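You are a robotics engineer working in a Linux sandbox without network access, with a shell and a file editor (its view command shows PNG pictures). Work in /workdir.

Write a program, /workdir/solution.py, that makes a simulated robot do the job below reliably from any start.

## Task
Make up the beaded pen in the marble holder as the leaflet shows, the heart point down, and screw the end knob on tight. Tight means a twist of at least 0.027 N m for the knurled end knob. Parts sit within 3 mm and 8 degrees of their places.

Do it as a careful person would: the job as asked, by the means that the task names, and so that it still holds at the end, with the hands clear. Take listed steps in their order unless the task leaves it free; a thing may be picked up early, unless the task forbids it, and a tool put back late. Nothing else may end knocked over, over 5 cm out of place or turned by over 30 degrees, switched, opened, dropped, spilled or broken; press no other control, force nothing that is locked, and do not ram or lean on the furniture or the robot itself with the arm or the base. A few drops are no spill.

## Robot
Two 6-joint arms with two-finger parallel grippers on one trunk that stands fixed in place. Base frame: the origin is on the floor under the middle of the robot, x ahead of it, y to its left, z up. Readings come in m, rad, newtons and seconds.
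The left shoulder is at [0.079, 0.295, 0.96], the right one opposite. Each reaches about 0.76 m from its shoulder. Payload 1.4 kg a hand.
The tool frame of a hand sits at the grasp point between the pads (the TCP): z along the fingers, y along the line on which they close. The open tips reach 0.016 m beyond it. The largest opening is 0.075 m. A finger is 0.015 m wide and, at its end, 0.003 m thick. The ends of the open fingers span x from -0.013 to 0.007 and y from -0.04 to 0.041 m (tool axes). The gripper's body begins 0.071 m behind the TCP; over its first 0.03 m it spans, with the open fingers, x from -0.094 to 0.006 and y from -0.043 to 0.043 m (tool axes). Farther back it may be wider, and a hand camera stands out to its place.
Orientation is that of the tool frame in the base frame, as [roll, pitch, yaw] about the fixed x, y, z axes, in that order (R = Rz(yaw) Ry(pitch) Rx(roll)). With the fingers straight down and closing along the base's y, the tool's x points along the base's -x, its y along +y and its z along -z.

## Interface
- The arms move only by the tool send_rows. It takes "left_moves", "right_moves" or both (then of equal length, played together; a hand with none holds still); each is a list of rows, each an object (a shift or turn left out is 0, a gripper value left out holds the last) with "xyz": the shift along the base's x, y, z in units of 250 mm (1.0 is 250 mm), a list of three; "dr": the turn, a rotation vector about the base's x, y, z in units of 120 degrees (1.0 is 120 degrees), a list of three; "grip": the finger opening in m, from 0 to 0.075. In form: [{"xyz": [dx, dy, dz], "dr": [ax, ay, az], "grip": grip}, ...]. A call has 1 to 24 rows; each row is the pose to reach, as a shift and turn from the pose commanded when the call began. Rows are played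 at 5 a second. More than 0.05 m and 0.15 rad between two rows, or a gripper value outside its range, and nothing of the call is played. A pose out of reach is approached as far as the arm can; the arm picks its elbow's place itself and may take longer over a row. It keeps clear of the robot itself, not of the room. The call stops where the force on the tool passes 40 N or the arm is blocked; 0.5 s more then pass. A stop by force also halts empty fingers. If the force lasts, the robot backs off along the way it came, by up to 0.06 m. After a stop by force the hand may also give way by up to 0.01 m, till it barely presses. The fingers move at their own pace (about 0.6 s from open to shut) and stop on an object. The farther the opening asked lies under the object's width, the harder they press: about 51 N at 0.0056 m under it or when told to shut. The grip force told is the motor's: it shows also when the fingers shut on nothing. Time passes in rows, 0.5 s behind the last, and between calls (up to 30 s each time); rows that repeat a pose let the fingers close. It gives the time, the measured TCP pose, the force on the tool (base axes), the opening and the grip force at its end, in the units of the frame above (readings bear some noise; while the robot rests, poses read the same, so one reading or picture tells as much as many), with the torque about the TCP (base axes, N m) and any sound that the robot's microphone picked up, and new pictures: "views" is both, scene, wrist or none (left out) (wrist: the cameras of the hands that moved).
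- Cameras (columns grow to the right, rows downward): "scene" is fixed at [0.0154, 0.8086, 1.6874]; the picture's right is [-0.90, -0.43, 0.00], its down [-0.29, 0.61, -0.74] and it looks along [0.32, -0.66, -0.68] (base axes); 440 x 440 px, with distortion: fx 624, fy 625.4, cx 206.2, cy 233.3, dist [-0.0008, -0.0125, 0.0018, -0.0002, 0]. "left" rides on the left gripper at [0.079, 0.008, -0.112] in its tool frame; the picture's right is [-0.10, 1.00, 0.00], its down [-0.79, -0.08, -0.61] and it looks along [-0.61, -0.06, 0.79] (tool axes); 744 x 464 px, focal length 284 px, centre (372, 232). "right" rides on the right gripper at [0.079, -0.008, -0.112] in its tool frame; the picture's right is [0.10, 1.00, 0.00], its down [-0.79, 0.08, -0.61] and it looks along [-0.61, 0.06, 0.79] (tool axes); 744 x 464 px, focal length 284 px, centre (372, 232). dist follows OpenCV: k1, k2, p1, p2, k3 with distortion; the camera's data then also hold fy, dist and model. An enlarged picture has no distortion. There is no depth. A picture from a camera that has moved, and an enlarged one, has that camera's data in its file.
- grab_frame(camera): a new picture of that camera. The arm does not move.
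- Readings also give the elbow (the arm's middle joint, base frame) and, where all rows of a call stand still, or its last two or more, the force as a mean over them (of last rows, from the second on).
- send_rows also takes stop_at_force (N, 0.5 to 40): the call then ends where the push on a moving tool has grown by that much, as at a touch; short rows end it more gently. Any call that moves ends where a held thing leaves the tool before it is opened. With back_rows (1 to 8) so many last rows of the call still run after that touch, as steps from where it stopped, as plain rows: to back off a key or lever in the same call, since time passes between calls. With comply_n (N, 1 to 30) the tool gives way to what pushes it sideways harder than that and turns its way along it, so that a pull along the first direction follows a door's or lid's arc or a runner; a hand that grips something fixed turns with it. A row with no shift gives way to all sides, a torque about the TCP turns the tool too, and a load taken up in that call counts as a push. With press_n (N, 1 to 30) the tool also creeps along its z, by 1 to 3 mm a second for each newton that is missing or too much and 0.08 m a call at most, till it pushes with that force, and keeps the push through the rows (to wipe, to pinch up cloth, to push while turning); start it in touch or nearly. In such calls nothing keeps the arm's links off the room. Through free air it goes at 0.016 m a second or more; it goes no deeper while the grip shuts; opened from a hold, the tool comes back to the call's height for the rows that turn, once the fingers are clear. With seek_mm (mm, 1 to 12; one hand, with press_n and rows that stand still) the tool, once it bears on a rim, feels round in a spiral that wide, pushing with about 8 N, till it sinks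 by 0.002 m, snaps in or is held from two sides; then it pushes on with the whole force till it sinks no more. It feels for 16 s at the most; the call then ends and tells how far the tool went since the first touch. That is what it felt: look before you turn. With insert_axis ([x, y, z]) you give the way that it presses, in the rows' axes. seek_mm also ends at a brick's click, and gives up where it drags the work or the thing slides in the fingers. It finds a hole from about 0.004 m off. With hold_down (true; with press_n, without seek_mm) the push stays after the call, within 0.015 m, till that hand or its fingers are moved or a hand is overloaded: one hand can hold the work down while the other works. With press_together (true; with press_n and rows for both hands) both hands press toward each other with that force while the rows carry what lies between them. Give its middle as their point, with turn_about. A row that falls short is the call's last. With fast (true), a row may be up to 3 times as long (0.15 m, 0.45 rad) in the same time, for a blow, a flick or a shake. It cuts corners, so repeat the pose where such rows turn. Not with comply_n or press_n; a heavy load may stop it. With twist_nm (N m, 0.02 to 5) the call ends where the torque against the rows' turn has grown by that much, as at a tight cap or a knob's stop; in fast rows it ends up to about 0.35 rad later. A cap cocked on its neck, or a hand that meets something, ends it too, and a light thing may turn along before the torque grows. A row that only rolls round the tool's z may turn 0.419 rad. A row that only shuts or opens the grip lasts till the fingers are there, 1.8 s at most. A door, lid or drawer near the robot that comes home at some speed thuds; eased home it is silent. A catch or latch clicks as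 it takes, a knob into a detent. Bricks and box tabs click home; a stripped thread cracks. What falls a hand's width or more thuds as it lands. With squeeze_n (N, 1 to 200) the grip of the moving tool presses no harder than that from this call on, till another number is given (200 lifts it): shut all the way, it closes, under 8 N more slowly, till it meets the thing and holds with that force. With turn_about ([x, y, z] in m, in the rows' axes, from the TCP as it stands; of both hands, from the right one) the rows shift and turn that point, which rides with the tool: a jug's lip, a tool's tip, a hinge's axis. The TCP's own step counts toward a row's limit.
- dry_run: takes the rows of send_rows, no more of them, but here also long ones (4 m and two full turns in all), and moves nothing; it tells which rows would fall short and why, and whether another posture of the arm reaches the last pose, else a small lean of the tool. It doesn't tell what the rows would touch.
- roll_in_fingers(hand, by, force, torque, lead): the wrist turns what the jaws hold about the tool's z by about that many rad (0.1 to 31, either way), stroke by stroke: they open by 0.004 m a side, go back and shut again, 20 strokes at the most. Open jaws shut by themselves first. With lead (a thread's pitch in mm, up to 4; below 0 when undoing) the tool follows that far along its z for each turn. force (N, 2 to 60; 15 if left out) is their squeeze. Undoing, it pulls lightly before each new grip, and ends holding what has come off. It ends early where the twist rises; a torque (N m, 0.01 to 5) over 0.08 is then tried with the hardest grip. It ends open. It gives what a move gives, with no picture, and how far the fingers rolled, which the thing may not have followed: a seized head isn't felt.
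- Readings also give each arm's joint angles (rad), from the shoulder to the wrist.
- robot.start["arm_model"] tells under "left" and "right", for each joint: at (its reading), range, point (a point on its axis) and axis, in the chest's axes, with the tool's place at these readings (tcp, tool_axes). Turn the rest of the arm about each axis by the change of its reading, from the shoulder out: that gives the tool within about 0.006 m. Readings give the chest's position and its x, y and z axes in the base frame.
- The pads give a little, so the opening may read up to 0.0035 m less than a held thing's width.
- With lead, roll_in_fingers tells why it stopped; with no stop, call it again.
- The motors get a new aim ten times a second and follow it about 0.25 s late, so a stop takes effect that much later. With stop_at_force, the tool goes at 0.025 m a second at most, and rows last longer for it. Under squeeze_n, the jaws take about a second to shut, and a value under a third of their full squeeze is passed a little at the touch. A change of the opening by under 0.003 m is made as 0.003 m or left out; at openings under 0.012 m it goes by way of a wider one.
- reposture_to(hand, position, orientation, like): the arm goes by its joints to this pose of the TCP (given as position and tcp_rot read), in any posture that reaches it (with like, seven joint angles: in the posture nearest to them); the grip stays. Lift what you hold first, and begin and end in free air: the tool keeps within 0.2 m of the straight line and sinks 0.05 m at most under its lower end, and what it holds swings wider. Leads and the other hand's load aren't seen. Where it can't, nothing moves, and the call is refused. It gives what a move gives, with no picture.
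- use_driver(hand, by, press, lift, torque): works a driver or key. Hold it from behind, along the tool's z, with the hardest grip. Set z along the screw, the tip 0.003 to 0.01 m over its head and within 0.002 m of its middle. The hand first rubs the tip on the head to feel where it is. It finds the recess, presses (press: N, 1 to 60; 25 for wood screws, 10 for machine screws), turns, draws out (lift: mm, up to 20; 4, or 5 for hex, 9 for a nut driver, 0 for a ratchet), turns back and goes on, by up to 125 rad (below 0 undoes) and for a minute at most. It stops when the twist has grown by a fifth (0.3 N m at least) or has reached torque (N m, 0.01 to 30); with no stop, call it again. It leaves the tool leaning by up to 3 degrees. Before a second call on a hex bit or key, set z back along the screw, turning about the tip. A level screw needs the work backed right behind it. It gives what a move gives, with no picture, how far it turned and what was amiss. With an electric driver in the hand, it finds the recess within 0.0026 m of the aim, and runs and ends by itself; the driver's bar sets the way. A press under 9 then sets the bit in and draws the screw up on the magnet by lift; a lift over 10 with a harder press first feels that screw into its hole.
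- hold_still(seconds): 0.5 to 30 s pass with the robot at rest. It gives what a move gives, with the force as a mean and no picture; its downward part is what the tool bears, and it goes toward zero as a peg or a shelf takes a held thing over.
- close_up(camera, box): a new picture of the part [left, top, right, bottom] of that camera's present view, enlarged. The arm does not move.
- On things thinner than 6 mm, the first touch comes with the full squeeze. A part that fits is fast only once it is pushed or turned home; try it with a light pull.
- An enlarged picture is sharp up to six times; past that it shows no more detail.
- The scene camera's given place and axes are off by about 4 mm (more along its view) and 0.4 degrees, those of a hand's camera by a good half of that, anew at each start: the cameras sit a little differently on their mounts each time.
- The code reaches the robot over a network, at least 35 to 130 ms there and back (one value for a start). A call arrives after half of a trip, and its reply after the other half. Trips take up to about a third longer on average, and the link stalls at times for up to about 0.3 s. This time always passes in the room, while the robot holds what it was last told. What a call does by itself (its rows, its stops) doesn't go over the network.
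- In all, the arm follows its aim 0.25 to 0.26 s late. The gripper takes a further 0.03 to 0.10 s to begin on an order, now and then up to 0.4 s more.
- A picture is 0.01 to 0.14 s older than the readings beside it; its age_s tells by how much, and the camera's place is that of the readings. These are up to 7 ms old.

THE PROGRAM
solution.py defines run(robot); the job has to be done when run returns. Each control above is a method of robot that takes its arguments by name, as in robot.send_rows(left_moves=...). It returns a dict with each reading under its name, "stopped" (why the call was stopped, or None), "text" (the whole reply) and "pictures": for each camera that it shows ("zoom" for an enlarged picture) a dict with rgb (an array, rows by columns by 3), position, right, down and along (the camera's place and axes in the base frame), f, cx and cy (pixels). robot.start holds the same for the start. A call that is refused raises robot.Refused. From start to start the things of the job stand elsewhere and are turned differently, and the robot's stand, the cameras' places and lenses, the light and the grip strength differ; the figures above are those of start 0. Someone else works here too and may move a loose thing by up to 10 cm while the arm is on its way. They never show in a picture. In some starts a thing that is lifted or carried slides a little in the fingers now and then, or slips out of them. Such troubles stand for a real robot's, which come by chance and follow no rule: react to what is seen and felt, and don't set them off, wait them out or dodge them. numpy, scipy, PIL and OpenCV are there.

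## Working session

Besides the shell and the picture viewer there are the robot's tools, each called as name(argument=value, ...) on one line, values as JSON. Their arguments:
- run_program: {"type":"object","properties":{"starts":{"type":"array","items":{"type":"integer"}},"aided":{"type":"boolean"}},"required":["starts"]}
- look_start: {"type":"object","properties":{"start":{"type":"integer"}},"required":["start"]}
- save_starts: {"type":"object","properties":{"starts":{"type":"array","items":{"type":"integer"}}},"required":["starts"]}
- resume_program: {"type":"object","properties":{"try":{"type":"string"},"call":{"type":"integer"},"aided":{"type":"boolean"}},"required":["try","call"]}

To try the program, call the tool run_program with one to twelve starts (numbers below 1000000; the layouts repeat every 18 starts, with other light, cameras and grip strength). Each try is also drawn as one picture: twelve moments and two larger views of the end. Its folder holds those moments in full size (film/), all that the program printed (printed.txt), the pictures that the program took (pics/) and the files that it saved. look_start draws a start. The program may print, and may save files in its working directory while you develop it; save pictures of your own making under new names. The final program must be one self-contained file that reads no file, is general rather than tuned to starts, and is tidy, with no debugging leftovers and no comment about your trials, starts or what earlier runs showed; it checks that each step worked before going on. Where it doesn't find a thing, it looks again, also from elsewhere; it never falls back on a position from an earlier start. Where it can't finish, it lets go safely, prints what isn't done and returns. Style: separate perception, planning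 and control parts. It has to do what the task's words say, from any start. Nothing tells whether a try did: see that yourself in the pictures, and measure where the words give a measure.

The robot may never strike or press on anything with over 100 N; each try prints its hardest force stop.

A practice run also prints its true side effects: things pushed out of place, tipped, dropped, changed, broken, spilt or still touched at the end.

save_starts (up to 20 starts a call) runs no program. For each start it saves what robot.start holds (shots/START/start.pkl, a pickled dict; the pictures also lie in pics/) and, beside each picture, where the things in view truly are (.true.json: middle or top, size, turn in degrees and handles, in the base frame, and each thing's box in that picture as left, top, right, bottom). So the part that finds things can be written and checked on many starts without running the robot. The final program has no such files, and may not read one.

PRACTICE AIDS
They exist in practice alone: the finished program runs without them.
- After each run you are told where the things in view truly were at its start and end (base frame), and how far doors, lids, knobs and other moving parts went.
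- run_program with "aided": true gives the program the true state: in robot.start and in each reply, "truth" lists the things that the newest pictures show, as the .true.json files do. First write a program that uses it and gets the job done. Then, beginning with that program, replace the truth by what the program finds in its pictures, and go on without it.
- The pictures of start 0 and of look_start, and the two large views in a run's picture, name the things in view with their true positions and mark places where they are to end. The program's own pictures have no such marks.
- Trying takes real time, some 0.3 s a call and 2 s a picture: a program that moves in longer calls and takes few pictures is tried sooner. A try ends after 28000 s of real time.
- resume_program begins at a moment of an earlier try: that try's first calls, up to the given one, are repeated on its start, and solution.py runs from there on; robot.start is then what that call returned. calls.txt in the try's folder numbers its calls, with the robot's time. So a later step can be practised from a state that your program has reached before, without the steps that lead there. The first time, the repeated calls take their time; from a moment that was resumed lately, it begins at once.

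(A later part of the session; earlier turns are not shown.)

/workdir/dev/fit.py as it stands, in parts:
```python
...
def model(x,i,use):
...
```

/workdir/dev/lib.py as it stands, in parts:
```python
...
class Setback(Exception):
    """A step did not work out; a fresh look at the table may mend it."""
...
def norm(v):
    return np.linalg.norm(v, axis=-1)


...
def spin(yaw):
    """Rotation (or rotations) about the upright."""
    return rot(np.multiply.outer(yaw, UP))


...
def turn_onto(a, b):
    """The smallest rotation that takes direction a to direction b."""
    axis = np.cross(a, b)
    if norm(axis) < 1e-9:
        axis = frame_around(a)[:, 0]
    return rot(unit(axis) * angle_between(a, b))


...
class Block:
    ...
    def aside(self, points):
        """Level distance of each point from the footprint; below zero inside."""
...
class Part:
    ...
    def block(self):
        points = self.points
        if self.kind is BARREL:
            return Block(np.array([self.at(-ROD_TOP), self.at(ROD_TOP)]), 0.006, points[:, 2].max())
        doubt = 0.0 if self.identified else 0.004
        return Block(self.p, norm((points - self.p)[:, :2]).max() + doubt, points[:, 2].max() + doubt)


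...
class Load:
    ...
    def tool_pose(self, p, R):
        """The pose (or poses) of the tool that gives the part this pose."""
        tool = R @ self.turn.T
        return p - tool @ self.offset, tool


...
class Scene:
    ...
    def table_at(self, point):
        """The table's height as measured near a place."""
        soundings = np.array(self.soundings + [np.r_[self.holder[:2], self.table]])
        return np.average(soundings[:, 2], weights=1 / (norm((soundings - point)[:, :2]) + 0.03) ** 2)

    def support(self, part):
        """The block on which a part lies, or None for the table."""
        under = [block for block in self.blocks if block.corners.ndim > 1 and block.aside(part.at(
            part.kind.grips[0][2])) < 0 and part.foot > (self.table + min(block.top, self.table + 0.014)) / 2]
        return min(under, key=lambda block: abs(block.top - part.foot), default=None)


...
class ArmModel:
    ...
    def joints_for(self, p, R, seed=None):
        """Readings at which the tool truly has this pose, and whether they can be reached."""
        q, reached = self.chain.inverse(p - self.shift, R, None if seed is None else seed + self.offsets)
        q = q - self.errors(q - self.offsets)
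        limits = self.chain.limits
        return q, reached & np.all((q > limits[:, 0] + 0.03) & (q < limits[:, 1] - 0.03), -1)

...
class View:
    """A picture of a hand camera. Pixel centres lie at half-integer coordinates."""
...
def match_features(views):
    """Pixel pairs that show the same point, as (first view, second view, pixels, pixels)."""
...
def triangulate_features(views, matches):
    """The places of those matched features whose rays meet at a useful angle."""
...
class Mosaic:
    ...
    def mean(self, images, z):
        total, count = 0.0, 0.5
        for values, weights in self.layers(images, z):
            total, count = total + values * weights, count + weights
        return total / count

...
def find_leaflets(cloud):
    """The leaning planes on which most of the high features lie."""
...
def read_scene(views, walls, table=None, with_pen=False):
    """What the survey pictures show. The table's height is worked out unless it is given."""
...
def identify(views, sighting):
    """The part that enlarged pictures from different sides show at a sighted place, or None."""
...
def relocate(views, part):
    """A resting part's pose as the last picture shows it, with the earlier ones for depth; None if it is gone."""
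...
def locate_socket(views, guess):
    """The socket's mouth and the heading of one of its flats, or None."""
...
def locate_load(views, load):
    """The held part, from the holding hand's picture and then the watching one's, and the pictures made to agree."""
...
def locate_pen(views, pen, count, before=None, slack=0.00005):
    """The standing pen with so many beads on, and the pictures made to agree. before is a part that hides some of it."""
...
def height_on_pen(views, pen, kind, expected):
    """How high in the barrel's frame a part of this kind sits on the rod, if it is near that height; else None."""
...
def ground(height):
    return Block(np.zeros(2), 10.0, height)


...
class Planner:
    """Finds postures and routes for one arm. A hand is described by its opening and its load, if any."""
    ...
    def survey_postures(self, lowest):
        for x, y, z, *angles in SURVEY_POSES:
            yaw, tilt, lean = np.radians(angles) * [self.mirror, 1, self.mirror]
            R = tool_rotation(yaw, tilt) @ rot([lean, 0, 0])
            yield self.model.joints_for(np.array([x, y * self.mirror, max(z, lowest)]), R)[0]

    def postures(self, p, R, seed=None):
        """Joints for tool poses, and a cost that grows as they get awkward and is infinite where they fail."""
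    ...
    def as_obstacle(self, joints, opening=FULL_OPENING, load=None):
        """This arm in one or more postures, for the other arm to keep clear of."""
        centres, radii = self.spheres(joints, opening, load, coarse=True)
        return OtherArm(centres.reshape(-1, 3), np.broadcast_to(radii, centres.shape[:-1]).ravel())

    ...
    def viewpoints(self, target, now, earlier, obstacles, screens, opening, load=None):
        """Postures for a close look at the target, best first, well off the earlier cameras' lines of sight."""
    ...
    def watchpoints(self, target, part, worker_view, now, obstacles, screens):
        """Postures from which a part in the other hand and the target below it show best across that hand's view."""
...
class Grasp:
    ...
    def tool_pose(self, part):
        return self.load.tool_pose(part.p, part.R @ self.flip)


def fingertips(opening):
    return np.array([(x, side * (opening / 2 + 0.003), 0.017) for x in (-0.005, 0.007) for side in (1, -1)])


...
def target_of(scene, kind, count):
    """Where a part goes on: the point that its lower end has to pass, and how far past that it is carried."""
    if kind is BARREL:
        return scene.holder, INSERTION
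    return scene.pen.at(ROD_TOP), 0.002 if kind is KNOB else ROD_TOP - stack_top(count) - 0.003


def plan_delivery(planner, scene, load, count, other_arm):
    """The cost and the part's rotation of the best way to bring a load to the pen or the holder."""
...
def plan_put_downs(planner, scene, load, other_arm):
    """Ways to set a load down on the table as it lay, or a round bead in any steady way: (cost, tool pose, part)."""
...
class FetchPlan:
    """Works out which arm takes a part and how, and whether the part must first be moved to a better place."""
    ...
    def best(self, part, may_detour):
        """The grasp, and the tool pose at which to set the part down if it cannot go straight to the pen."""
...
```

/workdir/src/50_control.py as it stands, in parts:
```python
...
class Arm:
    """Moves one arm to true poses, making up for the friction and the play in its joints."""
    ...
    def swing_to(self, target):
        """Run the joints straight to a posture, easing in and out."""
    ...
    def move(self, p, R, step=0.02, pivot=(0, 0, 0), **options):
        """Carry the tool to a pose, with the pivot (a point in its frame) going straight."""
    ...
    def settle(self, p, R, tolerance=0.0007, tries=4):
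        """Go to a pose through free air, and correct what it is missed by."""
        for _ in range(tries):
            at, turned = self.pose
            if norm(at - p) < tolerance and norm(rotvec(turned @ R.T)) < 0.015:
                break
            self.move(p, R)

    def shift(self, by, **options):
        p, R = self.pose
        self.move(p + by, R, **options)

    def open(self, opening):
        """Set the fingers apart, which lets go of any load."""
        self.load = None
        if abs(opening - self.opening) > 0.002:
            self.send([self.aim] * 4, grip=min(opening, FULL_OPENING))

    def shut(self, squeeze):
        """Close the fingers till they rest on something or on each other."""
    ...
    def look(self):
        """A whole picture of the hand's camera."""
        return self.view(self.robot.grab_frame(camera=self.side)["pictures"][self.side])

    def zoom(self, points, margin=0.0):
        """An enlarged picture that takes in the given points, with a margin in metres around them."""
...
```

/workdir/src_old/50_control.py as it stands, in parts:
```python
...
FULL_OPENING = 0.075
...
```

```bash
cd /workdir && cat > src/55_crew.py <<'E'
class Crew:
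    """Both arms, as they move and look about among the things on the table."""

    ABOVE_ALL = 0.86        # a floor to keep to while the table is unknown
    ABOVE_PEN = 0.985       # the lowest survey height once the pen may stand anywhere

    def __init__(self, robot):
        self.arms = left, right = Arm(robot, "left"), Arm(robot, "right")
        left.partner, right.partner = right, left
        self.scene = self.walls = None
        self.surveys = 0
        self.random = np.random.default_rng(0)

    @property
    def planners(self):
        return [arm.planner for arm in self.arms]

    def things(self):
        known = self.scene.obstacles() + [ground(self.scene.table)] if self.scene else [ground(self.ABOVE_ALL)]
        return known + SURROUNDINGS

    def obstacles(self, arm):
        other = arm.partner
        return self.things() + [other.planner.as_obstacle(other.joints, other.opening, other.load)]

    def try_travel(self, arm, goal):
        """Bring an arm to a posture, round all that is in the way. Tells whether there was a route."""
        route = arm.planner.route(arm.joints, goal, self.obstacles(arm), arm.opening, arm.load)
        for joints in route or ():
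            arm.swing_to(joints)
        return route is not None

    def travel(self, arm, p, R):
        goal, reached = arm.model.joints_for(p, R)
        if not (reached and self.try_travel(arm, goal)):
            raise Setback(f"the {arm.side} arm finds no way to its work")

    def park(self, arm):
        if np.abs(arm.joints - arm.planner.parked).max() > 0.05 and not self.try_travel(arm, arm.planner.parked):
            raise Setback(f"the {arm.side} arm finds no way back")

    def rise(self, arm):
        """Lift a hand straight up till it and its load are clear of everything."""
        for _ in range(7):
            if arm.planner.gap(arm.joints, self.things(), arm.opening, arm.load) > 0.012:
                return
            arm.shift(0.02 * UP, step=0.01, free=False)

    def withdraw(self):
        """Take both hands out of the work, the nearer to its parking place first."""
        for arm in self.arms:
            if not arm.load and arm.opening < 0.02:
                arm.open(arm.opening + 0.010)
            self.rise(arm)
        for arm in sorted(self.arms, key=lambda arm: norm(arm.joints - arm.planner.parked)):
            self.park(arm)

    def survey(self, with_pen):
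        """Map the table afresh; the first pictures also calibrate the arms. Later surveys look from other places."""
        views, self.surveys = [], self.surveys + 1
        for arm in self.arms:
            if not arm.load:
                arm.open(FULL_OPENING)
            stray = self.random.uniform(-1, 1) * (self.surveys > 1)
            for joints in arm.planner.survey_postures(self.ABOVE_PEN if with_pen else 0.0, stray):
                if self.try_travel(arm, joints):
                    views.append(arm.look())
            self.park(arm)
        if self.walls is None:
            self.calibrate(views)
        earlier = self.scene
        self.scene = read_scene(views, self.walls, earlier and earlier.table, with_pen)
        self.scene.soundings = earlier.soundings if earlier else []

    def calibrate(self, views):
        matches = match_features(views)
        if len(matches) < 8 or calibrate([arm.model for arm in self.arms], views, matches) > 1.0:
            raise Setback("the pictures do not fit together")
        self.walls = find_leaflets(triangulate_features(views, matches))
        for arm in self.arms:
            arm.planner = Planner(arm.model)

    def inspect(self, points, margin, subject=None):
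        """Enlarged pictures of a place from two sides, by one arm."""
        target = np.mean(np.atleast_2d(points), 0)
        screens = self.scene.obstacles(without=self.scene.parts + [subject])
        for arm in sorted(self.arms, key=lambda arm: norm(arm.planner.base - target) + 0.2 * bool(arm.load)):
            self.park(arm.partner)
            views = []
            while len(views) < 2:
                options = arm.planner.viewpoints(target, arm.joints, [view.place for view in views],
                                                 self.obstacles(arm), screens, arm.opening, arm.load)
                if self.surveys > 1:
                    options = list(self.random.permutation(options[:10]))
                if not any(self.try_travel(arm, joints) for joints in options[:6]):
                    break
                views.append(arm.zoom(points, margin))
            else:
                return views
        raise Setback("no camera can get a close look")

    def post_watcher(self, worker, target, lowest):
        """Set the idle hand's camera to watch from the side. lowest is the deepest pose that the worker will take."""
        watcher = worker.partner
        sweep = np.array([worker.joints, worker.model.joints_for(*lowest, worker.joints)[0]])
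        busy = worker.planner.as_obstacle(sweep, worker.opening, worker.load)
        screens = self.scene.obstacles(without=self.scene.parts + [self.scene.pen])
        view = View(worker.model, sweep.mean(0), worker.opening)
        options = watcher.planner.watchpoints(target, worker.load.part(view.tcp, view.tool), view, watcher.joints,
                                              self.things() + [busy], screens)
        if not any(self.try_travel(watcher, joints) for joints in options[:8]):
            raise Setback(f"the {watcher.side} camera cannot get a view of the work")
E
cat > src/60_job.py <<'E'
# =============================================================================
# The job
# =============================================================================

ORDER = (BARREL,) + BEADS + (KNOB,)
MOST_SETBACKS = 10
NEAR = 0.003                # between a part and the rod when it is finally lined up
TIGHT_TWIST = 0.03          # N m


class Job:
    """The leaflet's steps. After any setback the table is mapped anew and the work goes on from what is seen."""

    def __init__(self, robot):
        self.crew = Crew(robot)
        self.placed = 0             # so many parts of ORDER are seen to be in place
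        self.unconfirmed = False    # the next one has been let go, and may be in place too
        self.tight = False
        self.attempts = 0           # to deliver the part in hand
        self.views = {}             # the pictures by which each loose part was identified

    @property
    def scene(self):
        return self.crew.scene

    @property
    def beads_on(self):
        return int(np.clip(self.placed - 1, 0, len(BEADS)))

    def run(self):
        for _ in range(MOST_SETBACKS):
            try:
                self.crew.withdraw()
                self.take_stock()
                while self.placed < len(ORDER):
                    self.deliver(self.fetch(ORDER[self.placed]))
                self.tighten()
                self.crew.withdraw()
                print("The pen is made up and its knob is tight.")
                return
            except (Setback, self.crew.arms[0].robot.Refused) as setback:
                print("Setback:", setback)
        self.give_up()

    def give_up(self):
        steps = [self.crew.withdraw] + [functools.partial(self.put_down, arm) for arm in self.crew.arms if arm.load]
        for step in steps + [self.crew.withdraw]:
            try:
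                step()
            except (Setback, self.crew.arms[0].robot.Refused) as setback:
                print("Setback:", setback)
        missing = [f"the {kind.name} is not in place" for kind in ORDER[self.placed:]]
        print("Not done:", "; ".join(missing + ["the knob is not tight"] * (not self.tight)) or "the hands are not clear")

    # ---- Knowing where things are

    def take_stock(self):
        """Map the table, and find the socket or the pen exactly."""
        self.crew.survey(with_pen=self.placed > 0 or self.unconfirmed)
        scene = self.scene
        if scene.pen:
            views = self.crew.inspect([scene.pen.at(-0.03), scene.pen.at(ROD_TOP + KNOB.height)], 0.015, scene.pen)
            self.read_pen(views, slack=0.0005)
            return
        self.placed, self.unconfirmed = 0, False
        socket = locate_socket(self.crew.inspect(scene.holder, 0.02), scene.holder)
        if socket is None:
            raise Setback("the holder's socket does not show")
        scene.holder, scene.socket_yaw = socket
        scene.soundings.append(scene.holder - HOLDER_HEIGHT * UP)
        self.clear_holder()

    def read_pen(self, views, slack):
        """Locate the pen, and count the part that was last let go if it shows in its place."""
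        scene, kind = self.scene, ORDER[min(self.placed, len(ORDER) - 1)]
        scene.pen, views = locate_pen(views, scene.pen, self.beads_on, slack=slack)
        scene.holder = scene.pen.at(MOUTH_LEVEL)
        if self.unconfirmed:
            seat = seat_of(kind, self.beads_on)
            height = seat if kind is BARREL else height_on_pen(views, scene.pen, kind, seat)
            self.unconfirmed = False
            if height is None or abs(height - seat) > 0.004:
                return False
            self.placed += 1
        return True

    def examine(self, sighting):
        """Look closely at a sighting, and put what is found there in its place."""
        scene = self.scene
        points = [sighting.at(-0.1), sighting.at(0.1)] if sighting.kind is BARREL else sighting.p
        views = self.crew.inspect(points, 0.022)
        part = identify(views, sighting)
        scene.parts.remove(sighting)
        if part is None or any(other.identified and norm(other.p - part.p) < 0.008 for other in scene.parts):
            return
        scene.parts = [other for other in scene.parts if other.identified or part.block.aside(other.p) > 0.004] + [part]
        self.views[part] = views
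        if part.kind is not BARREL and not scene.support(part):
            scene.soundings.append(np.r_[part.p[:2], part.foot])

    def find(self, kind):
        while True:
            for part in self.scene.parts:
                if part.identified and part.kind is kind:
                    return part
            sightings = [part for part in self.scene.parts if not part.identified and part.kind.colour == kind.colour]
            if not sightings:
                raise Setback(f"the {kind.name} is not to be seen")
            self.examine(sightings[0])

    # ---- Taking parts up and setting them down

    def clear_holder(self):
        """Move those parts away from the holder that could hardly be taken once the pen stands in it."""
        def near_holder():
            return [part for part in self.scene.parts
                    if part.kind is not BARREL and norm((part.p - self.scene.holder)[:2]) < 0.11]

        if any(arm.load for arm in self.crew.arms):
            return
        while sightings := [part for part in near_holder() if not part.identified]:
            self.examine(sightings[0])
        for part in near_holder():
            way = plan_clearing(self.crew.planners, self.scene, part)
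            if way:
                self.put_down(self.pick(way[0], part), way[1])

    def fetch(self, kind):
        """Get a part into one hand in such a way that it can go to its place. Returns that arm."""
        for arm in self.crew.arms:
            if arm.load and arm.load.kind is kind and self.attempts < 2:
                return arm
            if arm.load:
                self.put_down(arm)
        for detours in range(3):
            part = self.find(kind)
            grasp, spot = FetchPlan(self.crew.planners, self.scene, self.beads_on).best(part, may_detour=not detours)
            arm = self.pick(grasp, part)
            if spot is None:
                return arm
            self.put_down(arm, spot)
        raise Setback(f"the {kind.name} cannot be held in a useful way")

    def pick(self, grasp, part):
        arm, kind = self.crew.arms[self.crew.planners.index(grasp.planner)], part.kind
        self.crew.park(arm.partner)
        arm.open(grasp.opening)
        p, R = grasp.tool_pose(part)
        self.crew.travel(arm, p + STANDOFF * UP, R)
        arm.settle(p + 0.022 * UP, R, tolerance=0.002)
        found = relocate(self.views[part] + [arm.zoom(part.points, 0.012)], part)
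        if found is None or norm(found.p - part.p) > 0.005:
            raise Setback(f"the {kind.name} is not where it lay")
        p, R = grasp.tool_pose(found)
        arm.settle(p + 0.012 * UP, R, tolerance=0.001)
        arm.move(p, R, step=0.004, free=False)
        arm.settle(p, R, tries=2)
        arm.shut(kind.squeeze)
        self.scene.parts.remove(part)
        arm.load, self.attempts = grasp.load_at(found, *arm.pose, arm.opening), 0
        arm.shift(STANDOFF * UP, step=0.01, free=False)
        return arm

    def put_down(self, arm, pose=None):
        """Set the load down on the table at this tool pose, or at any free spot."""
        self.crew.park(arm.partner)
        if pose is None:
            ways = plan_put_downs(arm.planner, self.scene, arm.load, arm.partner.planner.parked_obstacle)
            if not ways:
                raise Setback(f"there is no room to set the {arm.load.kind.name} down")
            pose = ways[0][1]
        p, R = pose
        self.crew.travel(arm, p + STANDOFF * UP, R)
        arm.settle(p + 0.01 * UP, R, tolerance=0.001)
        p = p + (self.scene.table_at(p) - 0.001 - arm.load.part(p, R).foot) * UP
        arm.move(p, R, step=0.003, free=False)
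        part = arm.load.part(*arm.pose)
        self.scene.parts.append(part.as_sighting())
        arm.open(arm.load.width + 0.010)
        arm.shift(STANDOFF * UP, step=0.01, free=False)

    # ---- Putting parts on

    def deliver(self, worker):
        """Bring the worker's load to its place, let go, and see that it is there."""
        kind, self.attempts = worker.load.kind, self.attempts + 1
        self.crew.park(worker.partner)
        cost, turn = plan_delivery(worker.planner, self.scene, worker.load, self.beads_on,
                                   worker.partner.planner.parked_obstacle)
        if np.isinf(cost):
            raise Setback(f"the {kind.name} cannot be brought to its place as it is held")
        target, travel = target_of(self.scene, kind, self.beads_on)
        self.crew.travel(worker, *self.pose_over(worker, turn, HOVER + 0.02))
        self.crew.post_watcher(worker, target, self.pose_over(worker, turn, -travel))
        if kind is BARREL:
            self.insert_barrel(worker, turn)
        elif kind is KNOB:
            self.start_knob(worker, turn)
        else:
            self.thread_bead(worker, turn)
        self.unconfirmed = True
        worker.open(worker.load.width + 0.010)
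        if kind is BARREL:
            self.scene.pen = standing_pen(self.scene.holder)
        self.leave_pen(worker)
        if not self.read_pen(self.watch(worker), slack=[0.0001, 0.002]):
            self.unconfirmed = True
            raise Setback(f"the {kind.name} does not show on the pen")

    def pose_over(self, worker, turn, gap):
        """The tool pose that holds the load's lower end that far over the rod's end or the socket."""
        kind = worker.load.kind
        lean = np.eye(3) if kind is BARREL else turn_onto(UP, self.scene.pen.axis)
        target = target_of(self.scene, kind, self.beads_on)[0]
        return worker.load.tool_pose(target + (gap + kind.height / 2) * lean[:, 2], lean @ turn)

    def watch(self, worker):
        """Pictures of the work by the working hand and by the watching one."""
        pen = self.scene.pen
        points = [pen.at(-0.005), pen.at(ROD_TOP + 0.005)] if pen else [self.scene.holder]
        if worker.load:
            points += list(worker.load.part(*worker.pose).points)
        return [arm.zoom(points, 0.010) for arm in (worker, worker.partner)]

    def measure(self, worker):
        """Locate the load and its target. Returns where the load's lower end is from the target, across and along."""
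        scene, load = self.scene, worker.load
        part, views = locate_load(self.watch(worker), load)
        p, R = worker.pose
        load.offset, load.turn = (part.p - p) @ R, R.T @ part.R
        if load.kind is BARREL:
            if part.foot > scene.holder[2]:
                scene.holder = relocate_socket(views, scene.holder)
            offset = part.at(-ROD_TOP) - scene.holder
        else:
            scene.pen = locate_pen(views, scene.pen, self.beads_on, part)[0]
            offset = (part.at(-load.kind.height / 2) - scene.pen.at(ROD_TOP)) @ scene.pen.R
        return norm(offset[:2]), offset[2]

    def line_up(self, worker, turn):
        self.measure(worker)
        for gap in (HOVER,) + 5 * (NEAR,):
            worker.settle(*self.pose_over(worker, turn, gap), tolerance=0.0004 if gap == NEAR else 0.001)
            if self.measure(worker)[0] < 0.0007 and gap == NEAR:
                return
        raise Setback(f"the {worker.load.kind.name} cannot be lined up")

    def insert_barrel(self, worker, turn):
        self.line_up(worker, turn)
        for twist in np.radians([0, 8, -8, 16, -16, 24, -24]):
            worker.move(*self.pose_over(worker, spin(twist) @ turn, -INSERTION), step=0.004,
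                        pivot=worker.load.offset, free=False)
            if self.measure(worker)[1] < 0.005 - INSERTION:
                return
        raise Setback("the barrel does not go into the socket")

    def thread_bead(self, worker, turn):
        load = worker.load
        for _ in range(3):
            self.line_up(worker, turn)
            worker.move(*self.pose_over(worker, turn, -0.006), step=0.002, free=False)
            across, along = self.measure(worker)
            if across < 0.0013 and along < -0.0035:
                travel = target_of(self.scene, load.kind, self.beads_on)[1] - load.overhang
                worker.move(*self.pose_over(worker, turn, -travel), step=0.005, free=False)
                return
            worker.move(*self.pose_over(worker, turn, HOVER), step=0.005, free=False)
        raise Setback(f"the {load.kind.name} does not go onto the rod")

    def start_knob(self, worker, turn):
        """Set the knob on the rod and give it a first turn, so that the thread holds it."""
        for _ in range(3):
            self.line_up(worker, turn)
            worker.move(*self.pose_over(worker, turn, -0.002), step=0.0015, free=False)
            across, along = self.measure(worker)
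            if across < 0.0008 and along < 0.0:
                p, R = self.pose_over(worker, spin(-FIRST_TURN) @ turn, -0.002)
                if np.isfinite(worker.planner.postures(p, R, worker.joints)[1]):
                    self.crew.park(worker.partner)
                    worker.move(p, R, pivot=worker.load.offset, free=False)
                return
            worker.move(*self.pose_over(worker, turn, HOVER), step=0.005, free=False)
        raise Setback("the knob does not go onto the rod")

    def leave_pen(self, worker):
        """Draw the open fingers up and off the pen."""
        p, R = worker.pose
        clear = self.scene.pen.at(ROD_TOP + KNOB.height + 0.005)[2] - (p + fingertips(worker.opening) @ R.T)[:, 2].min()
        worker.shift(clear * UP, step=0.012, free=False)
E
cat src/50_control.py | tail -22
```

```text
            before = self.opening
            self.send([self.aim] * 2)
            if before - self.opening < 0.0004:
                break

    def view(self, picture=None):
        return View(self.model, self.joints, self.opening, picture, (*self.partner.pose, self.partner.opening))

    def look(self):
        """A whole picture of the hand's camera."""
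        return self.view(self.robot.grab_frame(camera=self.side)["pictures"][self.side])

    def zoom(self, points, margin=0.0):
        """An enlarged picture that takes in the given points, with a margin in metres around them."""
        whole = self.view()
        points = np.atleast_2d(points)
        pixels = whole.project(points)
        extent = np.ptp(pixels, axis=0) + 2 * margin * whole.f / max(whole.depth(points).min(), 0.05)
        size = whole.size * np.clip(np.max(extent / whole.size), 1 / 6, 1)
        corner = np.clip((pixels.min(0) + pixels.max(0) - size) / 2, 0, whole.size - size)
        box = np.round(np.r_[corner, corner + size]).astype(int).tolist()
        return self.view(self.robot.close_up(camera=self.side, box=box)["pictures"]["zoom"])
```

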